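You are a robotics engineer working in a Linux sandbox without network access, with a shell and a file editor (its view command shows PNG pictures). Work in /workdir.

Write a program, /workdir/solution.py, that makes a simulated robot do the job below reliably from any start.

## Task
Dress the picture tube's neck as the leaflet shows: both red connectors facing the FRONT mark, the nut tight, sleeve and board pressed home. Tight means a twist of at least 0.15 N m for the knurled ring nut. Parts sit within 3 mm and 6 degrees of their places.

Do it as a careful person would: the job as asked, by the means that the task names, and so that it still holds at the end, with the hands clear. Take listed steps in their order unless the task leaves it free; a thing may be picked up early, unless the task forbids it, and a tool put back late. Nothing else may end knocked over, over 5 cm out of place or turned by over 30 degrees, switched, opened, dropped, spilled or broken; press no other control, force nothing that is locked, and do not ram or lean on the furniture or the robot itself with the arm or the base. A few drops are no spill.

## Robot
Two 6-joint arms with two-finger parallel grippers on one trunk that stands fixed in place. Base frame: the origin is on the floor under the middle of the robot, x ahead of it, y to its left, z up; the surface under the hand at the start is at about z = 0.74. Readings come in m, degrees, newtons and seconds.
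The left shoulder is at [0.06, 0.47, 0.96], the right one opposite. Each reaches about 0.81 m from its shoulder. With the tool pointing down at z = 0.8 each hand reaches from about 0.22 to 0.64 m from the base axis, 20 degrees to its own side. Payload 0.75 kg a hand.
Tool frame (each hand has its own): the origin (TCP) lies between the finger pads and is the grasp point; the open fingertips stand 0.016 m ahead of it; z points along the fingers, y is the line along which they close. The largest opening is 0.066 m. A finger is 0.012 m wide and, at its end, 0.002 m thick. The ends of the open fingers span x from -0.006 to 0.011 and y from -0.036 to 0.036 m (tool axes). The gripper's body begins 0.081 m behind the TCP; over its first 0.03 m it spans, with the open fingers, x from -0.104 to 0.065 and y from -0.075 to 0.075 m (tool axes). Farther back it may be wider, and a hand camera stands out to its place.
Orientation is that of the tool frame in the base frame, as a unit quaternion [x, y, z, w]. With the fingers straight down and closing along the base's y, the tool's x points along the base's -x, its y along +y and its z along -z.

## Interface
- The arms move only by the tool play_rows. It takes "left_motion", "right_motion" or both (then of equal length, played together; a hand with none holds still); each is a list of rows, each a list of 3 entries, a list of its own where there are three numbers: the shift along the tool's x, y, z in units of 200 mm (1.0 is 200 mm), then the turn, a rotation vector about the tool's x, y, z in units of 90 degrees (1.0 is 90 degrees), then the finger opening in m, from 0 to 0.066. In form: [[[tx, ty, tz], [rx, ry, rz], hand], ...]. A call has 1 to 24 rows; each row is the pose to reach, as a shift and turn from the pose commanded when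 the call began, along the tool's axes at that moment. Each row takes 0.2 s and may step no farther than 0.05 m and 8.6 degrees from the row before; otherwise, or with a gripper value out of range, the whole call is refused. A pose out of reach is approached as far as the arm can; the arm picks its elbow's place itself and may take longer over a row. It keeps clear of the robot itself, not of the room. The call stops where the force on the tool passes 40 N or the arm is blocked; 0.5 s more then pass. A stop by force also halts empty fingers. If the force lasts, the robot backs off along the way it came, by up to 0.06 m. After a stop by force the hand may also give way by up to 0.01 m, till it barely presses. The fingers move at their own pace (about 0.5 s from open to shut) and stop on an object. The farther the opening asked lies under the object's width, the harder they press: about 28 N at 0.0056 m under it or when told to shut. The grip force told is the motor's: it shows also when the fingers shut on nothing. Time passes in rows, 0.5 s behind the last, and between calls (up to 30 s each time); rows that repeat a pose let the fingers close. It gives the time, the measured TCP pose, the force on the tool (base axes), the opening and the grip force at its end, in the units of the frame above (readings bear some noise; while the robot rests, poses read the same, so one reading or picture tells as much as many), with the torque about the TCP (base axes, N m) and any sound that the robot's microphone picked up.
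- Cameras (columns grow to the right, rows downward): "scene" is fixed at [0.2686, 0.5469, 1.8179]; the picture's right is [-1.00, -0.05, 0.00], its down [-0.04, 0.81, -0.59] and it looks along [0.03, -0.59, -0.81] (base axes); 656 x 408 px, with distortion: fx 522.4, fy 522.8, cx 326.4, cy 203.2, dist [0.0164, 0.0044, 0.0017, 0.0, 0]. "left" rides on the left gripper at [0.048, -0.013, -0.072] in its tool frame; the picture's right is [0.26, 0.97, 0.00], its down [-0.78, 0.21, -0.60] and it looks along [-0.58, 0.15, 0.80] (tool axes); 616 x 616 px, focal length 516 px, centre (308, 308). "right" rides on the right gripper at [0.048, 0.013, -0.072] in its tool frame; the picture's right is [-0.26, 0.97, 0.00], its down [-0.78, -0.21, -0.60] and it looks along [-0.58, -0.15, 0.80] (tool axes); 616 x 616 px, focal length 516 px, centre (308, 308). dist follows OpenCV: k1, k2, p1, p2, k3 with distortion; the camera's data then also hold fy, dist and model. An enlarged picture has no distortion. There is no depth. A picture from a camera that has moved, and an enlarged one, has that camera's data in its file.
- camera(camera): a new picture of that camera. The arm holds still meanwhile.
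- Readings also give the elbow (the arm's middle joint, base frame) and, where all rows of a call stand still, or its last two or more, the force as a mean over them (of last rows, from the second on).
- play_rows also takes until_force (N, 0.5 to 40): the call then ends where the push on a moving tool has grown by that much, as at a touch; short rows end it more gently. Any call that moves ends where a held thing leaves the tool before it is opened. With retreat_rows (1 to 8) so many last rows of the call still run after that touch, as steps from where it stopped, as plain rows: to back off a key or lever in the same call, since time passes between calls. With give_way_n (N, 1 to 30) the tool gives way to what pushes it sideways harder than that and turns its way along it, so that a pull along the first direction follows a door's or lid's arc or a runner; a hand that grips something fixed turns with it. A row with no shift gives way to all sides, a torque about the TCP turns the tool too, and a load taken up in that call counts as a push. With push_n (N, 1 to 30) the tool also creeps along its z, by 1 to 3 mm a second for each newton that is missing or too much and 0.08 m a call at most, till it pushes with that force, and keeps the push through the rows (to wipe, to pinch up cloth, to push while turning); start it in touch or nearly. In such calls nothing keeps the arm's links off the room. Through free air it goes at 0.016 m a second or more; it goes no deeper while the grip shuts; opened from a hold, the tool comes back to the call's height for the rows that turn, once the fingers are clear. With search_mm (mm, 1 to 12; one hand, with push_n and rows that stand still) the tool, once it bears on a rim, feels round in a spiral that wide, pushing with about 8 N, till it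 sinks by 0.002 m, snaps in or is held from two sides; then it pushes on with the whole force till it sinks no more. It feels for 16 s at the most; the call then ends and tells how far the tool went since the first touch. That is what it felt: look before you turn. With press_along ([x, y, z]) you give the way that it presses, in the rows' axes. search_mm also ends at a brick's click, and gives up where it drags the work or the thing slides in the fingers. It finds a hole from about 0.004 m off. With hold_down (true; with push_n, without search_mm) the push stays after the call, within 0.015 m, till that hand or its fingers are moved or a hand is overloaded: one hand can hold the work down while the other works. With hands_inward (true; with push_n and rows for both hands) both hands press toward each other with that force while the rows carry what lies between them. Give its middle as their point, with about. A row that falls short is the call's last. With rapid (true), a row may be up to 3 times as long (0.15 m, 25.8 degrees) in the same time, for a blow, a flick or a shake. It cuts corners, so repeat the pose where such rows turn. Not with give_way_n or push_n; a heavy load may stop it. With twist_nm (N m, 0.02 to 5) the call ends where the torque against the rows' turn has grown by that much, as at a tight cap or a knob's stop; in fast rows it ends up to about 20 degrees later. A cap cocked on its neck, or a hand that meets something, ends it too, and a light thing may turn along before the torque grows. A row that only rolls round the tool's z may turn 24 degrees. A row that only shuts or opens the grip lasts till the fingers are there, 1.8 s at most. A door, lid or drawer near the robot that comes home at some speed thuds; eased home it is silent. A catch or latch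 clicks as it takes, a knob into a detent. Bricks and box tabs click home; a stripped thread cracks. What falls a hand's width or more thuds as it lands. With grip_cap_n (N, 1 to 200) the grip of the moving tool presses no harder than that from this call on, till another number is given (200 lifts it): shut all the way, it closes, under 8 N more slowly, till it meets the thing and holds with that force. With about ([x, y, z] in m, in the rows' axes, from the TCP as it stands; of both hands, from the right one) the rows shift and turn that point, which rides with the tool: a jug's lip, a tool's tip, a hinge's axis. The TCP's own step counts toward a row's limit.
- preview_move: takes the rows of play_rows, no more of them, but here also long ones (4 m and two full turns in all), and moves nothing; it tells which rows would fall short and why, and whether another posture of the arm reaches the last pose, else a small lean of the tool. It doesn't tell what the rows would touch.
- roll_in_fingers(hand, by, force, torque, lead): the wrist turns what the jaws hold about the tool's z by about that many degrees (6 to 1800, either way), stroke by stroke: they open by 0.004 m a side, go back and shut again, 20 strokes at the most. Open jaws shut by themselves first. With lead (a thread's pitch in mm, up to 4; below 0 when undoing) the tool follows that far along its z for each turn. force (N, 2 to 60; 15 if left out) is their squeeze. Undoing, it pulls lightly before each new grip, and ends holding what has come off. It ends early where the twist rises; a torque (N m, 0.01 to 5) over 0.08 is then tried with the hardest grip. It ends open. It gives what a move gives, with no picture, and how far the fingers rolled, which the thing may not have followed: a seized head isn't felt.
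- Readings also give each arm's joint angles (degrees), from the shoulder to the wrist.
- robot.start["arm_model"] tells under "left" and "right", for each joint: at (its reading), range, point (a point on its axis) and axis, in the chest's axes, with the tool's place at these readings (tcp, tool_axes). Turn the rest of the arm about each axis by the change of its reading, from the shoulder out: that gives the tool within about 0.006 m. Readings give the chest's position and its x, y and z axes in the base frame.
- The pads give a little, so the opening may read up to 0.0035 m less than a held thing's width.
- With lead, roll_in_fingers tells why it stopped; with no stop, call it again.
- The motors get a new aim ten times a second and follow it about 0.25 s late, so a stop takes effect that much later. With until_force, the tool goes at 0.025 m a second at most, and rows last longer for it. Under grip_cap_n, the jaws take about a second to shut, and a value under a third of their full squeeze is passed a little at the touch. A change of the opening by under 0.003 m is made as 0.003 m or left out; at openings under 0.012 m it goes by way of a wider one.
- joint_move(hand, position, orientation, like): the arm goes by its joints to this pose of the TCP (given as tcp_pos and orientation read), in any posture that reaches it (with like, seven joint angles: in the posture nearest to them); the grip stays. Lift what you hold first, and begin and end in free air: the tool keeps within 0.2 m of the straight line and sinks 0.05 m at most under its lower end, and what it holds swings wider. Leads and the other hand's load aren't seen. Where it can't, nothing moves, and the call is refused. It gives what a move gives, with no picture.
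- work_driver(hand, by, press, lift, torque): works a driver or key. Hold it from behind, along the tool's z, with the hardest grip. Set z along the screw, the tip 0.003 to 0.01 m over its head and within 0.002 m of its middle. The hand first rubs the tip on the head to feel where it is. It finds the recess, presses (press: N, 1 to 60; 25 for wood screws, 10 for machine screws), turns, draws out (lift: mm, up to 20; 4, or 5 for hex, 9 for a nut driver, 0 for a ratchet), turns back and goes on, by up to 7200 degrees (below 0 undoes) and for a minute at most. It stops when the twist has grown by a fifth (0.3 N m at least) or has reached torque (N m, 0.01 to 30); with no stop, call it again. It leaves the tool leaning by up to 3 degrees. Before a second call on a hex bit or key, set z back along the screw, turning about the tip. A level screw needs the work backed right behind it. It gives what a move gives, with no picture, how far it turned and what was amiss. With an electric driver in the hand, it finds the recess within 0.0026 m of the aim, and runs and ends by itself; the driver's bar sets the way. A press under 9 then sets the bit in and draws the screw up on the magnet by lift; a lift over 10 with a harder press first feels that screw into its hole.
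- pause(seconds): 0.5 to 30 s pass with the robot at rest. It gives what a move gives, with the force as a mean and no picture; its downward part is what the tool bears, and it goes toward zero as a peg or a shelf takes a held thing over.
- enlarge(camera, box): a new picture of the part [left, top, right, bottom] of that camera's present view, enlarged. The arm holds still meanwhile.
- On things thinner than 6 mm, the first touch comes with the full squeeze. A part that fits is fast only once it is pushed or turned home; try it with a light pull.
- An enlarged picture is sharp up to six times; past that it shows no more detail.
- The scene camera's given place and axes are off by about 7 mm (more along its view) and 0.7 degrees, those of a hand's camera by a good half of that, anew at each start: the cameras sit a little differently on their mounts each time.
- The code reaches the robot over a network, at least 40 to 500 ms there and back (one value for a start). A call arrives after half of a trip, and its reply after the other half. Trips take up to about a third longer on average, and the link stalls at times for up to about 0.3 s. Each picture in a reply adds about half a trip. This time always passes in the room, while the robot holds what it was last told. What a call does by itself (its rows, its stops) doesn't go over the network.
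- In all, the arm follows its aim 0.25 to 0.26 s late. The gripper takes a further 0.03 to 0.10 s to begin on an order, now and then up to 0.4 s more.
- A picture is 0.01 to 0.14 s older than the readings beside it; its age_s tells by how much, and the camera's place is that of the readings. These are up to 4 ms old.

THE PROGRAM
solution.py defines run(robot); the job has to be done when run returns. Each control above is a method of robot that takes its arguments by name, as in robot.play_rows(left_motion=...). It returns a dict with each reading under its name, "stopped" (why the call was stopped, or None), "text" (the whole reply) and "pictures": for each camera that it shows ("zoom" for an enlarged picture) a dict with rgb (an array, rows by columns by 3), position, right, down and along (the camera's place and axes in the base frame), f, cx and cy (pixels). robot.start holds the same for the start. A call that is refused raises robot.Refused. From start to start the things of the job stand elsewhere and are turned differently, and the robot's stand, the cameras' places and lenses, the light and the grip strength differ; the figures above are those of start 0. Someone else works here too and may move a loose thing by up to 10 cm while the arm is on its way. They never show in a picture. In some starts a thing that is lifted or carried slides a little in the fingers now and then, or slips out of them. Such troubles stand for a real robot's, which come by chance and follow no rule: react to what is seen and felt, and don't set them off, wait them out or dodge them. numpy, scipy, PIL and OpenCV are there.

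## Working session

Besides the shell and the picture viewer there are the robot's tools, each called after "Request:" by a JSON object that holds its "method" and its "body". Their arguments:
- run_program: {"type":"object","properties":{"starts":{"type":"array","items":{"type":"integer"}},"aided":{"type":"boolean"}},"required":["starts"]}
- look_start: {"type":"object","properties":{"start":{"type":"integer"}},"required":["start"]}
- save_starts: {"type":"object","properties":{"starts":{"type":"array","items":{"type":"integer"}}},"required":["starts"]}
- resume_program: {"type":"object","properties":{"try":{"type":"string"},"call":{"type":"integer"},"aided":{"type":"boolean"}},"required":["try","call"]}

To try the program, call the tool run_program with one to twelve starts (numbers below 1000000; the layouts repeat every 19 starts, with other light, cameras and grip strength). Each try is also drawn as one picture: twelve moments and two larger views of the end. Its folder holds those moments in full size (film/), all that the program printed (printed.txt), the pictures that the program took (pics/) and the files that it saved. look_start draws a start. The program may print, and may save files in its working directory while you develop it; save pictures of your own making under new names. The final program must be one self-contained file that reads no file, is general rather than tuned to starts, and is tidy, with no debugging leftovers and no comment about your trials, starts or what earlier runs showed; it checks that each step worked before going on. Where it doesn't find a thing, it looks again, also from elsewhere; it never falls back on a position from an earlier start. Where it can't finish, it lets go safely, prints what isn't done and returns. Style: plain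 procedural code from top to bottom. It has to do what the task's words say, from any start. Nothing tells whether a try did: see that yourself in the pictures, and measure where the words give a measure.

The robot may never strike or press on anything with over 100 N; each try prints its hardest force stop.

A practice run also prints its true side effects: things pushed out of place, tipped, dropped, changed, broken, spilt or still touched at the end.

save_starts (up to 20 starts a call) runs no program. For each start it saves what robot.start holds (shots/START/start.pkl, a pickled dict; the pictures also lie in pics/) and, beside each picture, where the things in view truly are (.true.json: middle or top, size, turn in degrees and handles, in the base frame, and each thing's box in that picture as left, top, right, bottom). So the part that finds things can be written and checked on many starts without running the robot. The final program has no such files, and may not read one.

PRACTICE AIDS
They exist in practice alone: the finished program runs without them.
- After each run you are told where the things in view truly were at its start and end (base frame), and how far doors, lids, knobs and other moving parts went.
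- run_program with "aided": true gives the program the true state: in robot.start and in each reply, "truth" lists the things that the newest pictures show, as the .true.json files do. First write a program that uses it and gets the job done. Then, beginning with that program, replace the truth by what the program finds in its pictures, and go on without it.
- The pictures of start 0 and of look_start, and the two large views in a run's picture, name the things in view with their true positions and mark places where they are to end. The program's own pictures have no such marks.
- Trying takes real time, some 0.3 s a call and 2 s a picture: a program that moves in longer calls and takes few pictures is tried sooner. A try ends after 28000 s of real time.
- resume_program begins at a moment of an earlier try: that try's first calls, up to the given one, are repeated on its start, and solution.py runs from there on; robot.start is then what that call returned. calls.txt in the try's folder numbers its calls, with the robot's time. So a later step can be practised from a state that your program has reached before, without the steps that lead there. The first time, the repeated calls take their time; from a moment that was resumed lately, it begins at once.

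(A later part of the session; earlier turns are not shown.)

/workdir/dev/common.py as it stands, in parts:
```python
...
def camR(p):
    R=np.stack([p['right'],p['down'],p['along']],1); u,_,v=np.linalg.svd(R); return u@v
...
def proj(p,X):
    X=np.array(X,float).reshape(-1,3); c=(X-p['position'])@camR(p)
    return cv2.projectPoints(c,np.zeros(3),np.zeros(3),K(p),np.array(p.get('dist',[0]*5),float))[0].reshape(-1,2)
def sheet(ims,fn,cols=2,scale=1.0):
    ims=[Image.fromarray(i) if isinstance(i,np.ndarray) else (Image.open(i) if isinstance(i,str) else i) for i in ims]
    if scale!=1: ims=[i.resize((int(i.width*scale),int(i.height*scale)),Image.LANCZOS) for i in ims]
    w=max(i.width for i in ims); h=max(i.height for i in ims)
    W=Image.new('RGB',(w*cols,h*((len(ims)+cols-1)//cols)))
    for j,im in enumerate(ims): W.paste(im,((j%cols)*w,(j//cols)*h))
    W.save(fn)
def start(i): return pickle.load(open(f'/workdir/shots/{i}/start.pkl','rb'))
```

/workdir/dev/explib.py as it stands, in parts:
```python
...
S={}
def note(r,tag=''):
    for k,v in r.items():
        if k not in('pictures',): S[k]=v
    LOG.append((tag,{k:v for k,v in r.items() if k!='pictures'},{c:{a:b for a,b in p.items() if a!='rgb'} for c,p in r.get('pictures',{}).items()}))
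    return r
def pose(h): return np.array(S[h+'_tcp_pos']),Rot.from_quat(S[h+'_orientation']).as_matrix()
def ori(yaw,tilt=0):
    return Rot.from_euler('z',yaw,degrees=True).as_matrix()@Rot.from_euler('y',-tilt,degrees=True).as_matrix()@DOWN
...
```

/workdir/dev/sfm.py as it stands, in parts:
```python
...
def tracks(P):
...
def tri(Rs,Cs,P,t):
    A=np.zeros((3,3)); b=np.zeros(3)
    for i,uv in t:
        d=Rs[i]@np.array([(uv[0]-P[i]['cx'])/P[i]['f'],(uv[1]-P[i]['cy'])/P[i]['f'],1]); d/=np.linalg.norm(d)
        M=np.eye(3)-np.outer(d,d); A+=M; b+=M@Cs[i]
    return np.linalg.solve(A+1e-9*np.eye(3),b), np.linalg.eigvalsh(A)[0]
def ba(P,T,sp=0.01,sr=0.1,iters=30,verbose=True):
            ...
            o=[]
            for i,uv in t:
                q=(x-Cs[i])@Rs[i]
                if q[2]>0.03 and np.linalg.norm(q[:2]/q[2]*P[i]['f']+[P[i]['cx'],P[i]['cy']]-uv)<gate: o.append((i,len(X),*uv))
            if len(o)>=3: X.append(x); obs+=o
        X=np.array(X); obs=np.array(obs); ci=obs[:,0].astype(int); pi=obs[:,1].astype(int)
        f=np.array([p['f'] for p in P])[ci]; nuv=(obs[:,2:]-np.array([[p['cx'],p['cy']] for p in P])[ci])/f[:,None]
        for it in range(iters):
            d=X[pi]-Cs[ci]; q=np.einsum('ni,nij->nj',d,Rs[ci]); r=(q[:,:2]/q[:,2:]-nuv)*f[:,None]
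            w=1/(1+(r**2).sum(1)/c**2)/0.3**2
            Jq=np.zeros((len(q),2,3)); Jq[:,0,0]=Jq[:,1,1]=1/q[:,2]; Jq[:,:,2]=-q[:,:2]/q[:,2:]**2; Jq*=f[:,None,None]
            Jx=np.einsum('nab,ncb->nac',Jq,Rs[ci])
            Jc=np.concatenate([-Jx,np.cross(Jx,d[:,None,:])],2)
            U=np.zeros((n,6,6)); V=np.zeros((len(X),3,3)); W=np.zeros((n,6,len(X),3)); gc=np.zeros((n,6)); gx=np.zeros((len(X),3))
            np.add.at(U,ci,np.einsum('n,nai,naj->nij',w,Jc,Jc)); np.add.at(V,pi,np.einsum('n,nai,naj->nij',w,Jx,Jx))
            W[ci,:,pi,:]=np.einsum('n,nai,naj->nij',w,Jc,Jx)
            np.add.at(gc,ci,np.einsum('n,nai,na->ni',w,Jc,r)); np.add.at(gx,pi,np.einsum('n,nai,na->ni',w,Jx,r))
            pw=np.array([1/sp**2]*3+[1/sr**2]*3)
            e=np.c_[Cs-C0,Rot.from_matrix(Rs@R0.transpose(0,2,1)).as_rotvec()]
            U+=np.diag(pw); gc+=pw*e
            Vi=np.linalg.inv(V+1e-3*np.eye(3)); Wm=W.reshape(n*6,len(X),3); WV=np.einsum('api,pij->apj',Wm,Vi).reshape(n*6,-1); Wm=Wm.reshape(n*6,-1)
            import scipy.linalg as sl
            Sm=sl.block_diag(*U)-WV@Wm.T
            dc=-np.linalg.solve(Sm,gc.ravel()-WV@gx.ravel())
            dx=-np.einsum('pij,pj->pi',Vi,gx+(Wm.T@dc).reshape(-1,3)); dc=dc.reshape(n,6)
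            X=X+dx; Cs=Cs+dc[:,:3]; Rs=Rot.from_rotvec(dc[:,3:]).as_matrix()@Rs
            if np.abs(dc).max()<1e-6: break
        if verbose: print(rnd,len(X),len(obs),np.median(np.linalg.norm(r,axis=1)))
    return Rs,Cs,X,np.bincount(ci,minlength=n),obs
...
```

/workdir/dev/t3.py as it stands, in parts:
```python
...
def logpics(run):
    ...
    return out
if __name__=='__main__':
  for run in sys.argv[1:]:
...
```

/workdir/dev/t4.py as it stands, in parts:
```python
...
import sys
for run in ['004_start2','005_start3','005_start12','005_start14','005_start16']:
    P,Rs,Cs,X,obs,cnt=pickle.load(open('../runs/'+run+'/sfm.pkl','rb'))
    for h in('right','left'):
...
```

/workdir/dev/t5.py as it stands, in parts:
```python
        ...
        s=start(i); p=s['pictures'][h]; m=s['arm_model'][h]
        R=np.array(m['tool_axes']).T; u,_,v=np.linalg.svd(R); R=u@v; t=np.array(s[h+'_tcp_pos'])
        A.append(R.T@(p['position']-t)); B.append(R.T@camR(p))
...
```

```bash
cd /workdir/dev && cat > core0.py <<'EOF'
import itertools
import cv2
import numpy as np
from scipy.linalg import block_diag
from scipy.spatial.transform import Rotation

UP = np.array([0.0, 0.0, 1.0])
ARMS = {}

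def turn(vector):
    return Rotation.from_rotvec(vector).as_matrix()

def turn_of(matrix):
    return Rotation.from_matrix(matrix).as_rotvec()

def rz(a):
    c, s = np.cos(a), np.sin(a)
    return np.array([[c, -s, 0], [s, c, 0], [0, 0, 1.0]])

def ry(a):
    c, s = np.cos(a), np.sin(a)
    return np.array([[c, 0, s], [0, 1.0, 0], [-s, 0, c]])

def nearest_turn(matrix):
    u, _, v = np.linalg.svd(matrix)
    return u @ v

def make_arm(start, hand):
    model = start['arm_model'][hand]
    points = np.array(model['point'])
    side = 1.0 if hand == 'right' else -1.0
    mount = np.array([[-0.2560 * side, -0.7755, -0.5771], [0.9667, -0.2055 * side, -0.1527 * side], [0, -0.5969, 0.8023]])
    return dict(shoulder=points[1] + np.round(start['chest position'], 3),
                upper=np.linalg.norm(points[3] - points[1]), fore=np.linalg.norm(points[5] - points[3]),
                hand=np.linalg.norm(model['tcp'] - points[5]),
                eye=np.array([0.0483, 0.01285 * side, -0.072]), gaze=nearest_turn(mount), error=np.zeros(15))

def forward(arm, q):
    waist = rz(q[0])
    upper = waist @ ry(q[1])
    fore = upper @ ry(q[2])
    rolled = fore @ rz(q[3])
    tool = rolled @ ry(q[4]) @ rz(q[5])
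    elbow = arm['shoulder'] + arm['upper'] * upper[:, 2]
    wrist = elbow + arm['fore'] * fore[:, 2]
    axes = np.array([UP, waist[:, 1], waist[:, 1], fore[:, 2], rolled[:, 1], tool[:, 2]])
    pivots = np.array([arm['shoulder'], arm['shoulder'], elbow, wrist, wrist, wrist])
    return wrist + arm['hand'] * tool[:, 2], tool, axes, pivots

def inverse(arm, p, R):
    w = p - arm['hand'] * R[:, 2] - arm['shoulder']
    a, b, d = arm['upper'], arm['fore'], np.linalg.norm(w)
    waist = np.arctan2(w[1], w[0])
    elbow = np.arccos(np.clip((d * d - a * a - b * b) / (2 * a * b), -1, 1))
    shoulder = np.arctan2(np.hypot(w[0], w[1]), w[2]) - np.arctan2(b * np.sin(elbow), a + b * np.cos(elbow))
    M = (rz(waist) @ ry(shoulder + elbow)).T @ R
    return np.array([waist, shoulder, elbow, np.arctan2(M[1, 2], M[0, 2]), np.arccos(np.clip(M[2, 2], -1, 1)), np.arctan2(M[2, 1], -M[2, 0])])

def picture_joints(arm, pic):
    R = nearest_turn(np.stack([pic['right'], pic['down'], pic['along']], 1)) @ arm['gaze'].T
    return inverse(arm, np.array(pic['position']) - R @ arm['eye'], R)

def camera_pose(arm, q):
    e = arm['error']
    p, R, axes, pivots = forward(arm, q + e[:6])
    C = p + R @ (arm['eye'] + e[6:9])
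    J = np.zeros((6, 15))
    J[:3, :6], J[3:, :6] = np.cross(axes, C - pivots).T, axes.T
    J[:3, 6:9], J[3:, 9:12], J[:3, 12:] = R, R, np.eye(3)
    return C + e[12:], R @ turn(e[9:12]) @ arm['gaze'], J
EOF
cat > t6.py <<'EOF'
from t3 import *
from core0 import *
np.set_printoptions(precision=2,suppress=True,linewidth=170)
def kba(arms,P,T,base=0.005,verbose=False):
    hs=['right','left']; n=len(P)
    sig=np.r_[np.radians([1,1,1,4,4,4]),[0.003]*3,np.radians([0.4]*3),[base]*3]
    prior=np.r_[1/sig**2,1/sig**2,np.tile([1/0.0002**2]*3+[1/np.radians(0.03)**2]*3,n)]
    Q=[picture_joints(arms[p['cam']],p) for p in P]
    x=np.zeros(30+6*n)
    def poses():
        Cs=[];Rs=[];G=np.zeros((6*n,30+6*n)); G[:,30:]=np.eye(6*n)
        for k,h in enumerate(hs): arms[h]['error']=x[15*k:15*k+15].copy()
        for i,p in enumerate(P):
            C,R,J=camera_pose(arms[p['cam']],Q[i]); k=hs.index(p['cam']); G[6*i:6*i+6,15*k:15*k+15]=J
            e=x[30+6*i:36+6*i]; Cs.append(C+e[:3]); Rs.append(turn(e[3:])@R)
        return np.array(Cs),np.array(Rs),G
    Cs,Rs,G=poses()
    for rnd,(gate,c) in enumerate([(80,15),(15,3),(3,0.6),(1.2,0.3)]):
        X=[];obs=[]
        for t in T:
            xx,e=tri(Rs,Cs,P,t)
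            if e<0.01 or xx[2]<0.6 or xx[2]>1.1: continue
            o=[]
            for i,uv in t:
                q=(xx-Cs[i])@Rs[i]
                if q[2]>0.03 and np.linalg.norm(q[:2]/q[2]*P[i]['f']+[P[i]['cx'],P[i]['cy']]-uv)<gate: o.append((i,len(X),*uv))
            if len(o)>=3: X.append(xx); obs+=o
        X=np.array(X); obs=np.array(obs); ci=obs[:,0].astype(int); pi=obs[:,1].astype(int)
        f=np.array([p['f'] for p in P])[ci]; nuv=(obs[:,2:]-np.array([[p['cx'],p['cy']] for p in P])[ci])/f[:,None]
        for it in range(10):
            d=X[pi]-Cs[ci]; q=np.einsum('ni,nij->nj',d,Rs[ci]); r=(q[:,:2]/q[:,2:]-nuv)*f[:,None]
            w=1/(1+(r**2).sum(1)/c**2)/c**2
            Jq=np.zeros((len(q),2,3)); Jq[:,0,0]=Jq[:,1,1]=1/q[:,2]; Jq[:,:,2]=-q[:,:2]/q[:,2:]**2; Jq*=f[:,None,None]
            Jx=np.einsum('nab,ncb->nac',Jq,Rs[ci])
            Jc=np.concatenate([-Jx,np.cross(Jx,d[:,None,:])],2)
            U=np.zeros((n,6,6)); V=np.zeros((len(X),3,3)); W=np.zeros((n,6,len(X),3)); gc=np.zeros((n,6)); gx=np.zeros((len(X),3))
            np.add.at(U,ci,np.einsum('n,nai,naj->nij',w,Jc,Jc)); np.add.at(V,pi,np.einsum('n,nai,naj->nij',w,Jx,Jx))
            W[ci,:,pi,:]=np.einsum('n,nai,naj->nij',w,Jc,Jx)
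            np.add.at(gc,ci,np.einsum('n,nai,na->ni',w,Jc,r)); np.add.at(gx,pi,np.einsum('n,nai,na->ni',w,Jx,r))
            Vi=np.linalg.inv(V+1e-3*np.eye(3)); Wm=W.reshape(n*6,len(X),3); WV=np.einsum('api,pij->apj',Wm,Vi).reshape(n*6,-1); Wm=Wm.reshape(n*6,-1)
            Sm=block_diag(*U)-WV@Wm.T; H=G.T@Sm@G+np.diag(prior)
            dx=-np.linalg.solve(H,G.T@(gc.ravel()-WV@gx.ravel())+prior*x)
            X=X-np.einsum('pij,pj->pi',Vi,gx+(Wm.T@(G@dx)).reshape(-1,3)); x+=dx; Cs,Rs,G=poses()
    sd=np.sqrt(np.diag(np.linalg.inv(H)))[:30]
    return Cs,Rs,X,obs,x,sd,np.median(np.linalg.norm(r,axis=1))
SC=np.r_[[180/np.pi]*6,[1000]*3,[180/np.pi]*3,[1000]*3]
if __name__=='__main__':
  import os
  for run in ['004_start2','005_start3','005_start12','005_start14','005_start16']:
    run='../runs/'+run
    P=[p for p in logpics(run) if p['cam'] in('left','right')]
    if not os.path.exists(run+'/tr.pkl'): pickle.dump(tracks(P),open(run+'/tr.pkl','wb'))
    T=pickle.load(open(run+'/tr.pkl','rb'))
    arms={h:make_arm(P[0]['state'],h) for h in('left','right')}
    for base in (0.00001,0.01):
        Cs,Rs,X,obs,x,sd,med=kba(arms,P,T,base)
        col=np.zeros((len(X),3))
        for i,p,u,v in obs: col[int(p)]=P[int(i)]['rgb'][int(v),int(u)]
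        Y=X[(col[:,1]>col[:,0]*1.15)&(X[:,2]<0.77)]
        print(run,base,len(X),med,'table %.4f'%np.median(Y[:,2]),'eps',x[30:].reshape(-1,6).std(0)*np.r_[[1000]*3,[57.3]*3])
        print(x[:15]*SC); print(x[15:30]*SC)
    print('sd',sd[:15]*SC)
    pickle.dump((arms,[p['file'] for p in P],Cs,Rs,X),open(run+'/kba.pkl','wb'))
EOF
time python3 t6.py
```

```text
../runs/004_start2 1e-05 844 0.1826985360557042 table 0.7422 eps [0.07 0.08 0.08 0.01 0.01 0.01]
[-0.   -0.05 -0.29 -0.28  0.18  3.25  0.79  1.01 -2.12  0.03 -0.01  0.02 -0.   -0.    0.  ]
[0. 0. 0. 0. 0. 0. 0. 0. 0. 0. 0. 0. 0. 0. 0.]
../runs/004_start2 0.01 844 0.18269853605566763 table 0.7422 eps [0.07 0.08 0.08 0.01 0.01 0.01]
[-0.   -0.05 -0.29 -0.28  0.18  3.25  0.79  1.01 -2.12  0.03 -0.01  0.02 -0.   -0.    0.  ]
[0. 0. 0. 0. 0. 0. 0. 0. 0. 0. 0. 0. 0. 0. 0.]
sd [ 1.    0.14  0.08  0.03  0.07  0.4   0.22  0.37  0.43  0.02  0.03  0.4  10.   10.   10.  ]
../runs/005_start3 1e-05 709 0.1771410318137733 table 0.7395 eps [0.08 0.09 0.08 0.01 0.01 0.02]
[-1.51  0.21 -0.14  2.66  2.31 -1.15  5.73  4.18 -0.5  -0.21  0.28 -0.05  0.   -0.    0.  ]
[-1.38  0.46 -0.17  2.69 -1.36  0.27  0.33 -0.37  1.07 -0.25  0.11  0.01 -0.    0.   -0.  ]
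../runs/005_start3 0.01 709 0.17611648992484183 table 0.7399 eps [0.07 0.08 0.08 0.01 0.01 0.01]
[-0.63  0.32 -0.1   2.62  2.25 -1.14  5.76  4.23 -0.24 -0.19  0.28 -0.05  6.98  0.07  1.69]
[-0.51  0.34 -0.19  2.65 -1.3   0.26  0.25 -0.35  0.76 -0.23  0.11  0.01 -6.98 -0.07 -1.69]
sd [0.55 0.08 0.08 0.04 0.07 0.4  0.2  0.4  0.33 0.02 0.02 0.39 8.37 7.08 7.1 ]
../runs/005_start12 1e-05 523 0.16609570473762483 table 0.7394 eps [0.1  0.09 0.09 0.02 0.01 0.02]
[-0.01  0.04 -0.05  2.01 -2.54 -1.34  3.31 -0.53 -0.4  -0.36 -0.13  0.01  0.    0.    0.  ]
[-0.59  0.49 -0.27  3.66  0.54 -1.32 -1.98  1.42  2.45  0.36  0.05 -0.03 -0.   -0.   -0.  ]
../runs/005_start12 0.01 525 0.1639362605374926 table 0.7399 eps [0.09 0.08 0.08 0.01 0.01 0.02]
[ 0.11 -0.08  0.06  1.95 -2.51 -1.39  3.43 -0.59 -0.37 -0.34 -0.13  0.01  1.43  1.19  0.46]
[-0.34  0.28 -0.16  3.69  0.58 -1.26 -1.76  1.53  2.51  0.37  0.03 -0.03 -1.43 -1.19 -0.46]
sd [0.55 0.09 0.09 0.04 0.07 0.4  0.2  0.38 0.35 0.02 0.02 0.4  8.37 7.08 7.12]
../runs/005_start14 1e-05 777 0.17523438739702368 table 0.7403 eps [0.1  0.09 0.08 0.01 0.01 0.01]
[-0.42 -0.05 -0.05  0.64  2.86 -3.65 -3.48 -1.91  3.11 -0.02  0.49 -0.02  0.   -0.    0.  ]
[-0.59 -0.05  0.13  0.83  1.39  0.97 -7.85  1.96  3.17  0.17  0.06  0.01 -0.    0.   -0.  ]
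../runs/005_start14 0.01 777 0.17501859582085377 table 0.7402 eps [0.09 0.08 0.08 0.01 0.01 0.01]
[-0.08  0.11 -0.01  0.61  2.77 -3.62 -3.46 -1.82  3.45 -0.    0.49 -0.02  2.37 -0.35  1.82]
[-0.31 -0.15  0.09  0.77  1.42  0.94 -7.96  1.95  2.86  0.19  0.07  0.01 -2.37  0.35 -1.82]
sd [0.55 0.07 0.08 0.04 0.07 0.4  0.18 0.34 0.33 0.02 0.02 0.4  8.37 7.07 7.1 ]
../runs/005_start16 1e-05 742 0.18597927729821595 table 0.7434 eps [0.12 0.09 0.09 0.01 0.02 0.02]
[-1.18 -0.13  0.06  4.9  -0.47 -1.42 -2.05 -1.85 -2.13  0.11  0.13  0.01  0.    0.    0.  ]
[-0.88  0.29  0.01  4.08  1.31  0.82  2.41  0.58  2.14  0.03 -0.38 -0.01 -0.   -0.   -0.  ]
../runs/005_start16 0.01 741 0.18675691267701647 table 0.7444 eps [0.12 0.09 0.09 0.01 0.02 0.02]
[-0.58 -0.07  0.18  4.83 -0.54 -1.44 -2.04 -1.86 -1.88  0.13  0.14  0.01  5.02  0.55  2.11]
[-0.24  0.06  0.01  4.06  1.4   0.84  2.42  0.62  1.9   0.05 -0.39 -0.01 -5.02 -0.55 -2.11]
sd [0.55 0.08 0.1  0.04 0.08 0.4  0.2  0.35 0.34 0.02 0.03 0.4  8.37 7.08 7.11]
real	1m29.029s
user	1m52.499s
sys	0m3.241s
```

```bash
cd /workdir/dev && python3 -c "
from common import *
import glob
fs=sorted(glob.glob('../runs/005_start3/pics/0*_zoom.png'))+sorted(glob.glob('../runs/005_start12/pics/0*_zoom.png'))
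print(fs)
sheet([fs[i] for i in (0,1,2,3,6,7)],'../pics/a.png',3,0.8)
"
```

```text
['../runs/005_start3/pics/008_zoom.png', '../runs/005_start3/pics/023_zoom.png', '../runs/005_start3/pics/028_zoom.png', '../runs/005_start3/pics/042_zoom.png', '../runs/005_start12/pics/008_zoom.png', '../runs/005_start12/pics/023_zoom.png', '../runs/005_start12/pics/028_zoom.png', '../runs/005_start12/pics/042_zoom.png']
```

View /workdir/pics/a.png

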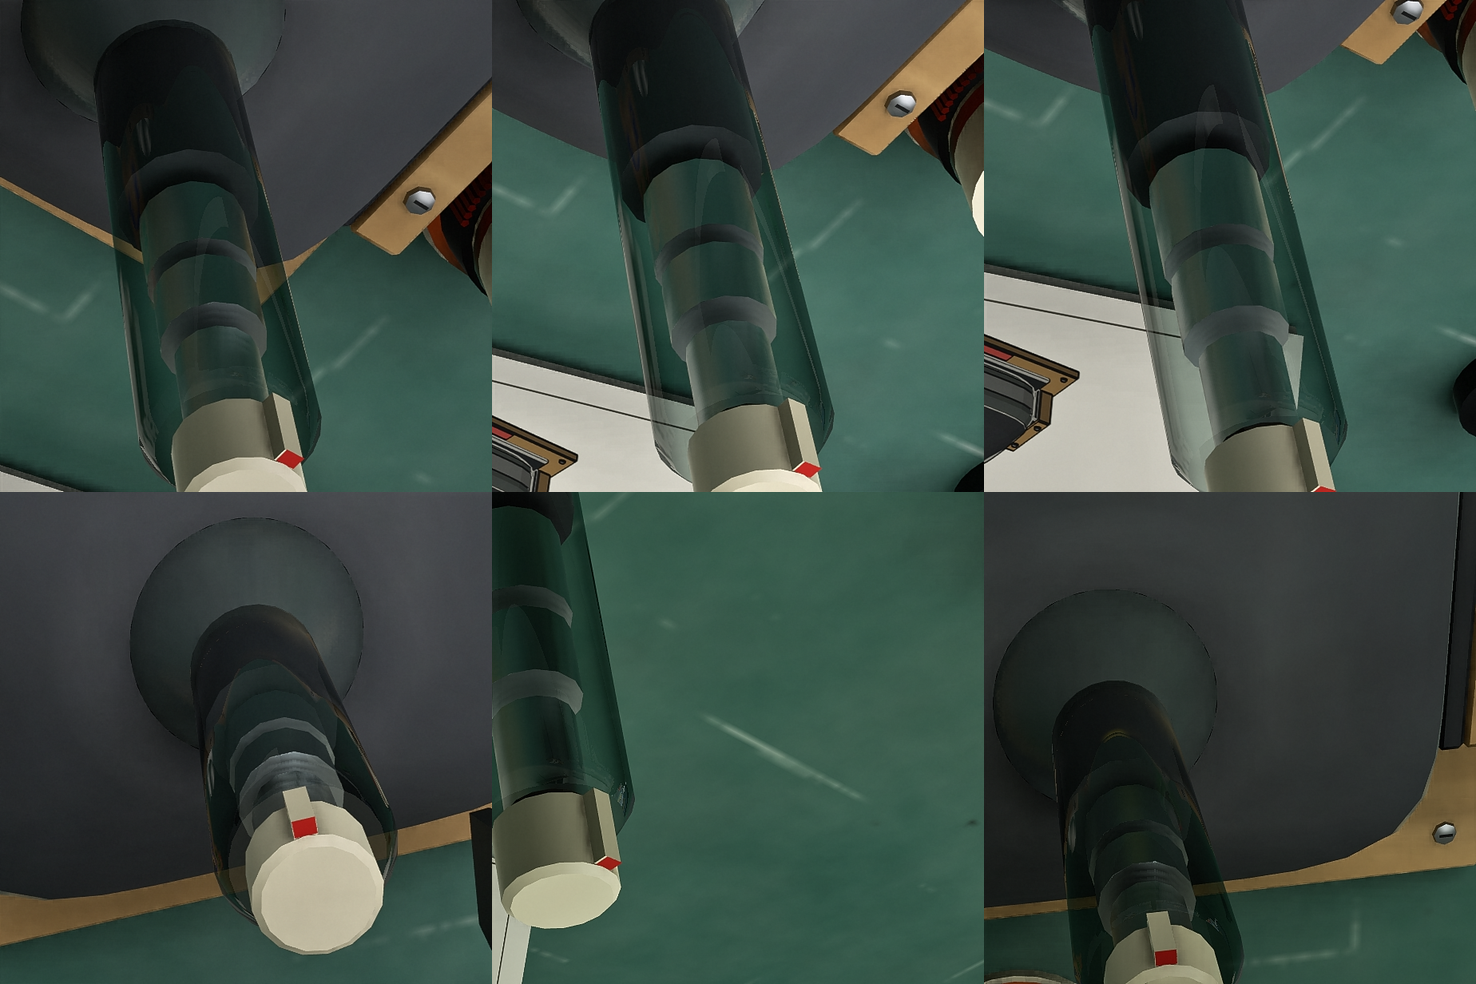

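```bash
cd /workdir/dev && cat > meas.py <<'EOF'
from t3 import *
from core0 import *
np.set_printoptions(precision=4,suppress=True,linewidth=170)
def truepics(run,arms=None):
    if arms is None: arms=pickle.load(open(run+'/kba.pkl','rb'))[0]
    out=[]
    for p in logpics(run):
        h=p['cam']
        if h=='scene': continue
        if h=='zoom':
            h=min(arms,key=lambda k:np.linalg.norm(p['position']-p['state'][k+'_tcp_pos']))
            if np.linalg.norm(p['position']-p['state'][h+'_tcp_pos'])>0.12: continue
        C,R,_=camera_pose(arms[h],picture_joints(arms[h],p))
        q=dict(p); q['position']=C; q['right'],q['down'],q['along']=R.T; q['hand']=h; out.append(q)
    return out
def plane(p,o,ex,ey,w,hh,res,gamma=1):
    a=np.arange(-w/2,w/2,res)+res/2; b=np.arange(hh/2,-hh/2,-res)-res/2
    A,B=np.meshgrid(a,b); X=np.array(o)+A[...,None]*np.array(ex)+B[...,None]*np.array(ey)
    q=(X-p['position'])@camR(p); uv=(q[...,:2]/q[...,2:]*p['f']+[p['cx']-0.5,p['cy']-0.5]).astype(np.float32)
    im=cv2.remap(p['rgb'],uv[...,0],uv[...,1],cv2.INTER_CUBIC)
    if gamma!=1: im=(255*(im/255)**gamma).astype(np.uint8)
    return im
def grid(im,w,hh,res,step,o2=0):
    im=im.copy(); H,W=im.shape[:2]
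    for k in range(-int(w/2/step),int(w/2/step)+1):
        x=int(round(W/2+k*step/res)); ov=im.copy(); cv2.line(ov,(x,0),(x,H),(255,0,255),1); im=cv2.addWeighted(ov,0.35,im,0.65,0); cv2.putText(im,'%g'%round(k*step*1000,1),(x+2,12),0,0.4,(255,255,0),1)
    for k in range(-int(hh/2/step),int(hh/2/step)+1):
        y=int(round(H/2-k*step/res)); ov=im.copy(); cv2.line(ov,(0,y),(W,y),(255,0,255),1); im=cv2.addWeighted(ov,0.35,im,0.65,0); cv2.putText(im,'%g'%round((k*step+o2)*1000,1),(2,y-2),0,0.4,(255,255,0),1)
    return im
def triang(obs):
    A=np.zeros((3,3)); b=np.zeros(3)
    for p,uv in obs:
        d=ray(p,uv)[0]; d/=np.linalg.norm(d); M=np.eye(3)-np.outer(d,d); A+=M; b+=M@p['position']
    x=np.linalg.solve(A,b)
    return x,[np.round(proj(p,x)[0]-uv,1) for p,uv in obs]
EOF
cat > t7.py <<'EOF'
from meas import *
for run,T in (('005_start3',(0.406,-0.061)),('005_start12',(0.339,-0.01)),('005_start14',(0.41,-0.056)),('005_start16',(0.355,-0.105))):
    P=truepics('../runs/'+run)
    obs=[]
    for p in P:
        if p['cam']!='right': continue
        u=proj(p,[*T,0.955])[0]
        g=p['rgb'].astype(float); m=((g.min(2)>170)&(g[...,0]>g[...,2]+8)).astype(np.uint8)
        m=cv2.morphologyEx(m,cv2.MORPH_OPEN,np.ones((5,5)))
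        n,l,st,ce=cv2.connectedComponentsWithStats(m)
        c=[k for k in range(1,n) if np.linalg.norm(ce[k]-u)<60 and 200<st[k,4]<5000]
        if c: obs.append((p,ce[min(c,key=lambda k:np.linalg.norm(ce[k]-u))]+0.5))
    for it in range(3):
        x,r=triang(obs); e=np.linalg.norm(r,axis=1); obs=[o for o,a in zip(obs,e) if a<=max(2,np.percentile(e,75))]
    print(run,x,np.round(e,1))
    if run=='005_start3':
        p=[p for p in P if p['cam']=='right'][13]
        d=x-p['position']; d[2]=0; d/=np.linalg.norm(d)
        a=grid(plane(p,[x[0],x[1],0.87],np.cross(d,[0,0,1]),[0,0,1],0.10,0.2,0.00025,0.6),0.10,0.2,0.00025,0.01,0.87)
        p=[p for p in P if p['cam']=='right'][0]
        b=grid(plane(p,[x[0],x[1],0.748],[0,-1,0],[1,0,0],0.24,0.22,0.0003),0.24,0.22,0.0003,0.01)
        sheet([a,b],'../pics/a.png')
EOF
python3 t7.py
```

```text
005_start3 [ 0.407  -0.0548  0.9437] [0.3 0.3 0.6 0.6 0.4]Traceback (most recent call last):
  File "/workdir/dev/t7.py", line 14, in <module>
    x,r=triang(obs); e=np.linalg.norm(r,axis=1); obs=[o for o,a in zip(obs,e) if a<=max(2,np.percentile(e,75))]
        ~~~~~~^^^^^
  File "/workdir/dev/meas.py", line 34, in triang
    x=np.linalg.solve(A,b)
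    r = gufunc(a, b, signature=signature)
    raise LinAlgError("Singular matrix")
numpy.linalg.LinAlgError: Singular matrix
```

View /workdir/pics/a.png

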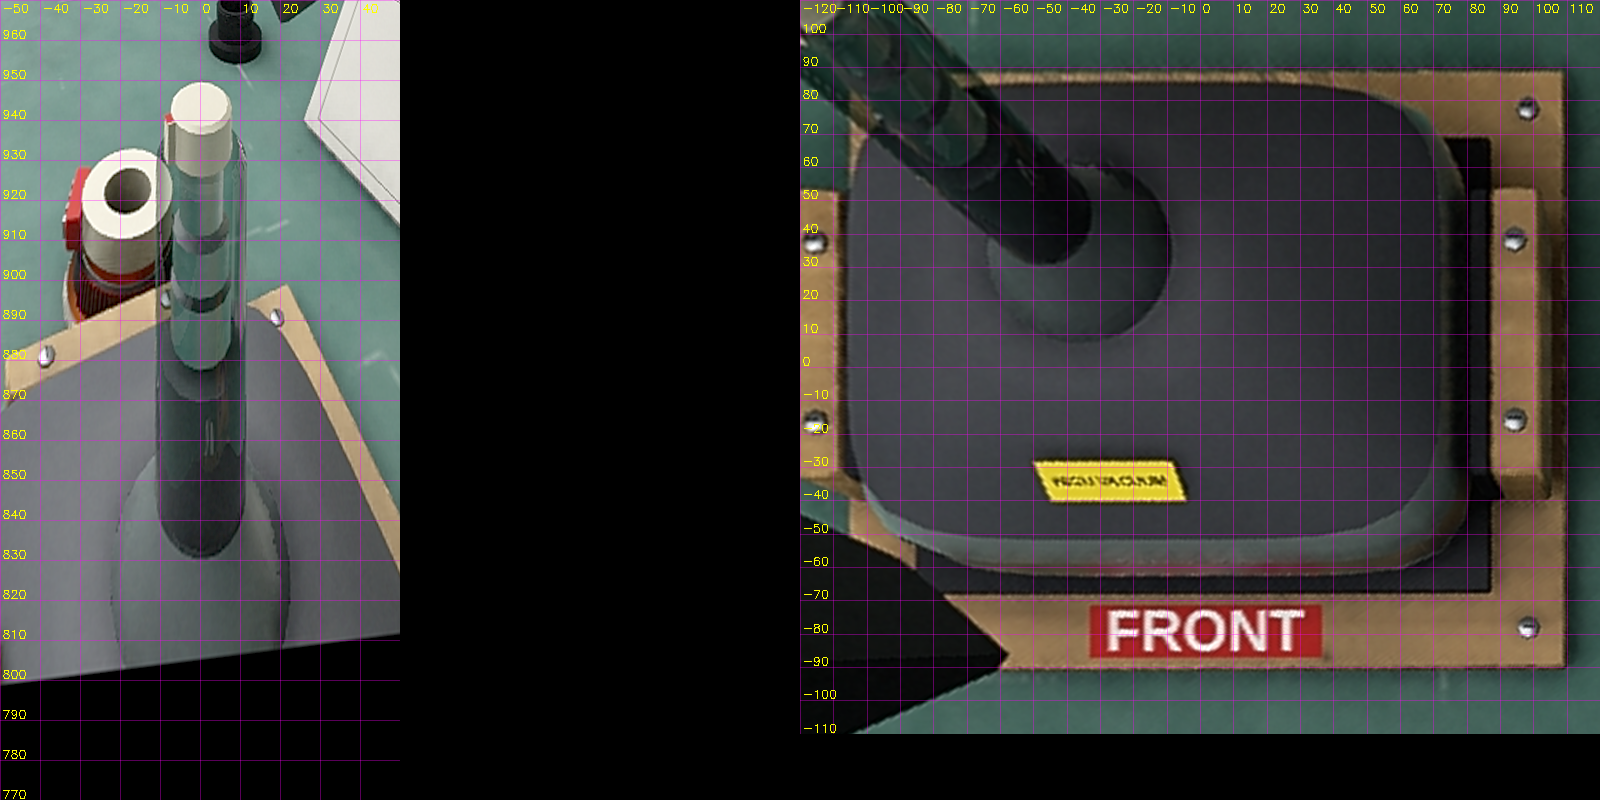

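```bash
cd /workdir && cat > solution.py <<'EOF'
import sys
sys.path.insert(0,'/workdir/dev')
from explib import *
from core0 import *
np.set_printoptions(precision=2,suppress=True,linewidth=170)
def run(robot):
    note(robot.start,'start')
    h='right'; arm=make_arm(robot.start,h)
    cmd=list(pose(h))
    def goto(p,R,hold=0,n=None,**kw):
        p0,R0=cmd
        d=R0.T@(np.array(p)-p0); w=np.degrees(turn_of(R0.T@R))
        n=n or int(max(1,np.ceil(np.linalg.norm(d)/0.04),np.ceil(np.linalg.norm(w)/8)))
        rows=[[list(d*k/n/0.2),list(w*k/n/90),0.066] for k in list(range(1,n+1))+[n]*hold]
        cmd[:]=np.array(p),R
        return note(robot.play_rows(**{h+'_motion':rows},**kw))
    goto([0.38,-0.17,1.0],ori(20),2)
    q0=inverse(arm,*cmd)
    for k in list(range(0,10))+list(range(10,-10,-1))+list(range(-10,1)):
        q=q0+np.radians(0.15*k)*np.array([1,1,-1,1,1,1])
        r=goto(*forward(arm,q)[:2],hold=1)
        print('%5.2f'%(0.15*k),np.degrees(inverse(arm,*pose(h))-q0)*[1,1,-1,1,1,1],r['right_ft_force'],r['right_torque'])
    for k in (3,0,-3,0,3,0,-3,0,1,0,-1,0):
        q=q0+np.radians(k)*np.array([1,1,-1,1,1,1])
        r=goto(*forward(arm,q)[:2],hold=1)
        a=np.degrees(inverse(arm,*pose(h))-q)*[1,1,-1,1,1,1]
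        note(robot.pause(seconds=2))
        print('%5.2f'%(k),a,np.degrees(inverse(arm,*pose(h))-q)*[1,1,-1,1,1,1])
    print(robot.camera(camera='right')['text'])
    print('\n'*30+'.'*2500)
EOF
```

```text
(no output)
```

Request:
{"method": "run_program", "body": {"starts": [16]}}

```text
start 16: the program ran to its end; ended at 88 s after 67 calls; force stops 0; side effects: none; picture: runs/006_start16/film.png
truly, at the start (base frame, m): deflection yoke middle [0.44, 0.05, 0.763], turned -158.0 degrees; purity ring middle [0.391, -0.406, 0.76], turned -78.0 degrees; four-pole ring middle [0.397, -0.272, 0.76], turned -113.0 degrees; six-pole ring middle [0.394, -0.34, 0.76], turned -88.0 degrees; magnet sleeve middle [0.399, 0.132, 0.756], turned -97.0 degrees; knurled ring nut middle [0.235, -0.318, 0.745], turned -86.0 degrees; neck board middle [0.299, 0.143, 0.754], turned -129.0 degrees; peg board middle [0.397, -0.34, 0.752], turned -93.0 degrees
truly, at the end (base frame, m): deflection yoke middle [0.44, 0.05, 0.763], turned -158.0 degrees; purity ring middle [0.391, -0.406, 0.76], turned -78.0 degrees; four-pole ring middle [0.397, -0.272, 0.76], turned -113.0 degrees; six-pole ring middle [0.394, -0.34, 0.76], turned -88.0 degrees; magnet sleeve middle [0.399, 0.132, 0.756], turned -97.0 degrees; knurled ring nut middle [0.235, -0.318, 0.745], turned -86.0 degrees; neck board middle [0.299, 0.143, 0.754], turned -129.0 degrees; peg board middle [0.397, -0.34, 0.752], turned -93.0 degrees; leaflet middle [0.648, -0.191, 0.873], turned -96.0 degrees
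................................................................................................................................................................................................................................................................................................................................................................................................................................................................................................................................................................................................................................................................................................................................................................................................................................................................................................................................................................................................................................................................................................................................................................................................................................................................................................................................................................................................................................................................................................................................................................................................................................................................................................................................................................................................................................................................................................................................................................................................................................................................................................................................................................................................................................................................................................................................................................................................................................................................................................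...................................................................................................
```

```bash
cd /workdir && d=$(ls -d runs/* | tail -1); head -60 $d/printed.txt
```

```text
 0.00 [-0.24 -0.5   0.14  0.42  0.24 -0.32] [-0.4, 0.3, 1.0] [-0.09, 0.06, -0.01]
 0.15 [-0.18 -0.34  0.25  0.39  0.34 -0.25] [0.5, -0.3, 1.6] [-0.1, 0.1, 0.0]
 0.30 [ 0.1  -0.16  0.15  0.26  0.28  0.04] [-1.6, -1.5, 0.6] [-0.03, -0.06, 0.03]
 0.45 [ 0.28 -0.12  0.17  0.26  0.26  0.22] [-1.7, -1.6, 0.1] [-0.05, -0.02, 0.02]
 0.60 [0.29 0.3  0.19 0.76 0.62 0.29] [-4.3, -2.5, -1.1] [0.0, -0.11, -0.02]
 0.75 [0.48 0.27 0.2  0.86 0.6  0.47] [-2.8, -2.9, -1.5] [-0.04, -0.05, -0.02]
 0.90 [0.57 0.47 0.32 0.99 0.71 0.55] [-4.0, -3.9, -2.3] [0.07, -0.12, 0.0]
 1.05 [0.74 0.46 0.29 1.25 0.66 0.81] [-2.9, -3.1, -1.7] [0.02, -0.12, 0.0]
 1.20 [0.94 0.53 0.33 1.25 0.61 1.  ] [-2.9, -2.9, -0.7] [0.04, -0.1, 0.01]
 1.35 [1.25 1.12 1.02 1.3  1.38 1.32] [-4.6, -4.2, -1.7] [0.04, -0.09, 0.02]
 1.50 [1.25 1.03 0.88 1.55 1.29 1.29] [-3.5, -4.2, -2.8] [0.07, -0.11, 0.03]
 1.35 [1.26 1.09 1.01 1.55 1.36 1.31] [-3.3, -2.1, -1.0] [0.03, -0.13, 0.02]
 1.20 [1.26 1.11 1.04 1.55 1.37 1.18] [-1.6, -1.8, -0.3] [0.04, 0.01, 0.02]
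 1.05 [1.17 1.12 1.04 1.55 1.36 1.21] [-1.2, -0.2, -1.2] [0.02, 0.04, -0.01]
 0.90 [1.   1.14 0.9  1.38 0.77 0.94] [3.1, 2.8, 1.9] [-0.02, 0.16, 0.0]
 0.75 [0.82 1.14 0.89 1.38 0.76 0.76] [3.5, 2.4, 1.5] [-0.06, 0.11, -0.02]
 0.60 [0.57 1.12 0.79 1.37 0.69 0.51] [2.6, 2.9, -0.3] [0.01, 0.01, 0.0]
 0.45 [0.52 1.15 0.56 1.12 0.45 0.48] [3.6, 4.4, 1.2] [-0.06, 0.1, -0.02]
 0.30 [0.39 1.13 0.57 0.96 0.46 0.37] [4.2, 4.1, 0.7] [0.02, 0.15, 0.0]
 0.15 [0.2  1.13 0.53 0.86 0.48 0.18] [3.3, 3.3, -0.6] [0.05, 0.02, 0.01]
 0.00 [-0.06  1.12  0.51  0.85  0.48 -0.07] [3.0, 3.0, 0.4] [-0.02, 0.0, -0.01]
-0.15 [-0.02  0.87  0.06  0.09 -0.05 -0.06] [3.7, 3.6, 1.3] [-0.06, 0.04, -0.01]
-0.30 [-0.21  0.89  0.17  0.09  0.05 -0.25] [4.1, 4.4, 0.7] [-0.02, 0.03, -0.02]
-0.45 [-0.37  0.45 -0.24  0.09 -0.34 -0.42] [5.5, 5.2, 1.7] [-0.08, 0.14, 0.0]
-0.60 [-0.59  0.49 -0.17  0.09 -0.32 -0.64] [4.1, 3.8, -0.2] [-0.05, 0.04, -0.06]
-0.75 [-0.6   0.43 -0.23 -0.49 -0.35 -0.69] [4.3, 3.7, 1.1] [-0.03, 0.1, -0.02]
-0.90 [-0.79  0.19 -0.41 -0.42 -0.61 -1.02] [4.7, 5.1, 0.5] [-0.05, 0.1, -0.01]
-1.05 [-1.06  0.08 -0.48 -0.48 -0.67 -1.28] [5.5, 4.9, 1.1] [-0.02, 0.03, 0.0]
-1.20 [-1.31  0.03 -0.57 -0.48 -0.71 -1.53] [5.7, 5.2, 0.4] [-0.04, 0.04, -0.06]
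-1.35 [-1.29 -0.54 -1.22 -0.84 -1.38 -1.35] [3.6, 3.0, 0.5] [0.1, -0.06, -0.01]
-1.50 [-1.36 -0.48 -1.19 -1.04 -1.29 -1.4 ] [3.5, 3.5, -0.1] [0.04, 0.05, 0.02]
-1.35 [-1.37 -0.49 -1.19 -1.04 -1.28 -1.41] [2.2, 3.3, 0.3] [0.07, 0.0, -0.03]
-1.20 [-1.4  -0.55 -1.28 -0.94 -1.36 -1.45] [2.4, 1.4, 0.5] [-0.01, -0.09, 0.0]
-1.05 [-1.29 -0.56 -1.26 -0.94 -1.33 -1.34] [1.2, 1.9, -1.2] [0.03, -0.07, 0.04]
-0.90 [-1.02 -0.61 -1.26 -0.94 -1.29 -1.08] [0.2, 0.3, 0.0] [0.07, -0.1, 0.05]
-0.75 [-1.03 -0.51 -1.1  -0.4  -1.01 -1.13] [-1.6, -1.0, -1.7] [0.04, -0.11, 0.03]
-0.60 [-0.89 -0.57 -1.16 -0.41 -1.02 -0.99] [-0.8, -0.2, -1.1] [0.06, -0.12, 0.04]
-0.45 [-0.81 -0.58 -0.67 -0.18 -0.39 -0.82] [-3.7, -2.8, -2.2] [0.0, -0.11, -0.01]
-0.30 [-0.58 -0.46 -0.46 -0.22 -0.13 -0.6 ] [-3.2, -1.4, -1.1] [0.02, -0.12, -0.03]
-0.15 [-0.41 -0.48 -0.46  0.03 -0.13 -0.45] [-4.1, -3.7, -2.5] [0.05, -0.18, 0.04]
 0.00 [-0.26 -0.44 -0.37  0.03 -0.09 -0.3 ] [-2.1, -1.6, -1.7] [-0.03, -0.07, 0.02]
 3.00 [-0.03 -0.59 -0.79 -0.07 -0.36 -0.11] [-0.04 -0.5  -0.62 -0.   -0.19 -0.12]
 0.00 [-0.01  1.15  0.5   0.28  0.4   0.15] [-0.01  1.09  0.44  0.28  0.4   0.15]
-3.00 [-0.31  1.17  0.57  0.82  0.47 -0.3 ] [-0.32  1.11  0.49  0.82  0.45 -0.31]
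 0.00 [-0.14 -0.62 -0.77  0.13 -0.37 -0.31] [-0.13 -0.55 -0.62  0.13 -0.29 -0.18]
 3.00 [-0.08 -0.51 -0.48  0.24 -0.07 -0.29] [-0.07 -0.45 -0.34  0.24 -0.   -0.27]
 0.00 [-0.06  1.02  0.6   0.53  0.6   0.07] [-0.07  0.97  0.57  0.53  0.62  0.06]
-3.00 [0.01 1.   0.49 0.49 0.49 0.17] [-0.    0.95  0.46  0.49  0.51  0.16]
 0.00 [-0.12 -0.52 -0.53  0.19 -0.14 -0.29] [-0.11 -0.46 -0.38  0.19 -0.05 -0.28]
 1.00 [-0.21 -0.42 -0.51  0.22 -0.1  -0.26] [-0.25 -0.4  -0.42  0.31 -0.1  -0.19]
 0.00 [0.01 0.53 0.11 0.54 0.18 0.03] [-0.    0.51  0.12  0.54  0.21  0.02]
-1.00 [-0.09  0.81  0.07  0.72  0.03 -0.09] [-0.06  0.8   0.07  0.62  0.1  -0.05]
 0.00 [-0.13 -0.11 -0.38 -0.07  0.05 -0.15] [-0.12 -0.18 -0.4  -0.03 -0.06 -0.15]
taken
```

```bash
cd /workdir && cat > solution.py <<'EOF'
import sys
sys.path.insert(0,'/workdir/dev')
from explib import *
from core0 import *
np.set_printoptions(precision=2,suppress=True,linewidth=170)
def run(robot):
    note(robot.start,'start')
    h='right'; arm=make_arm(robot.start,h)
    cmd=list(pose(h))
    def goto(p,R,hold=0,n=None,**kw):
        p0,R0=cmd
        d=R0.T@(np.array(p)-p0); w=np.degrees(turn_of(R0.T@R))
        n=n or int(max(1,np.ceil(np.linalg.norm(d)/0.04),np.ceil(np.linalg.norm(w)/8)))
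        rows=[[list(d*k/n/0.2),list(w*k/n/90),0.066] for k in list(range(1,n+1))+[n]*hold]
        cmd[:]=np.array(p),R
        return note(robot.play_rows(**{h+'_motion':rows},**kw))
    def show(tag):
        p,R=pose(h); qc=np.degrees(inverse(arm,*cmd)); j=np.array(S['right_joint angles'])[[0,1,3,4,5,6]]+[0,11.225,-11.225,0,0,0]
        print(tag,(p-cmd[0])*1000,np.degrees(turn_of(R@cmd[1].T)),'|',j-qc,'|',np.degrees(inverse(arm,p,R))-j,S['right_ft_force'])
    P0=np.array([0.38,-0.17,1.0]); R0=ori(20)
    goto(P0,R0,2); show('at')
    for k in range(4):
        goto(P0+[0,0,0.03],R0,1); show('up')
        goto(P0,R0,1,n=3); show('dn')
    for k in range(1,9):
        goto(P0-[0,0,0.002*k],R0,1); show('d2')
    for k in range(1,9):
        goto(P0+[0.001*k,0,-0.016],R0,1); show('x1')
    for d in ([0.03,0,0],[-0.03,0,0],[0,0.03,0],[0,-0.03,0]):
        goto(P0+d,R0,0); goto(P0,R0,1); show('from%s'%d)
        q0=inverse(arm,P0,R0); rows=[]
        for a in (1.5,1.5,-1.2,-1.2,1.0,1.0,-0.85,-0.85,0.7,0.7,-0.55,-0.55,0.4,0.4,-0.2,-0.2,0,0):
            p,R=forward(arm,q0+np.radians(a)*np.array([0.3,1,-0.8,0.5,0.5,0.3]))[:2]
            rows.append([list(R0.T@(p-P0)/0.2),list(np.degrees(turn_of(R0.T@R))/90),0.066])
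        note(robot.play_rows(right_motion=rows)); show('   dith')
    print('\n'*2500)
EOF
```

```text
(no output)
```

Request:
{"method": "run_program", "body": {"starts": [16]}}

```text
start 16: the program ran to its end; ended at 53 s after 37 calls; force stops 0; side effects: none; picture: runs/007_start16/film.png
truly, at the start (base frame, m): deflection yoke middle [0.44, 0.05, 0.763], turned -158.0 degrees; purity ring middle [0.391, -0.406, 0.76], turned -78.0 degrees; four-pole ring middle [0.397, -0.272, 0.76], turned -113.0 degrees; six-pole ring middle [0.394, -0.34, 0.76], turned -88.0 degrees; magnet sleeve middle [0.399, 0.132, 0.756], turned -97.0 degrees; knurled ring nut middle [0.235, -0.318, 0.745], turned -86.0 degrees; neck board middle [0.299, 0.143, 0.754], turned -129.0 degrees; peg board middle [0.397, -0.34, 0.752], turned -93.0 degrees
truly, at the end (base frame, m): deflection yoke middle [0.44, 0.05, 0.763], turned -158.0 degrees; purity ring middle [0.391, -0.406, 0.76], turned -78.0 degrees; four-pole ring middle [0.397, -0.272, 0.76], turned -113.0 degrees; six-pole ring middle [0.394, -0.34, 0.76], turned -88.0 degrees; magnet sleeve middle [0.399, 0.132, 0.756], turned -97.0 degrees; knurled ring nut middle [0.235, -0.318, 0.745], turned -86.0 degrees; neck board middle [0.299, 0.143, 0.754], turned -129.0 degrees; peg board middle [0.397, -0.34, 0.752], turned -93.0 degrees; leaflet middle [0.648, -0.191, 0.873], turned -96.0 degrees
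```

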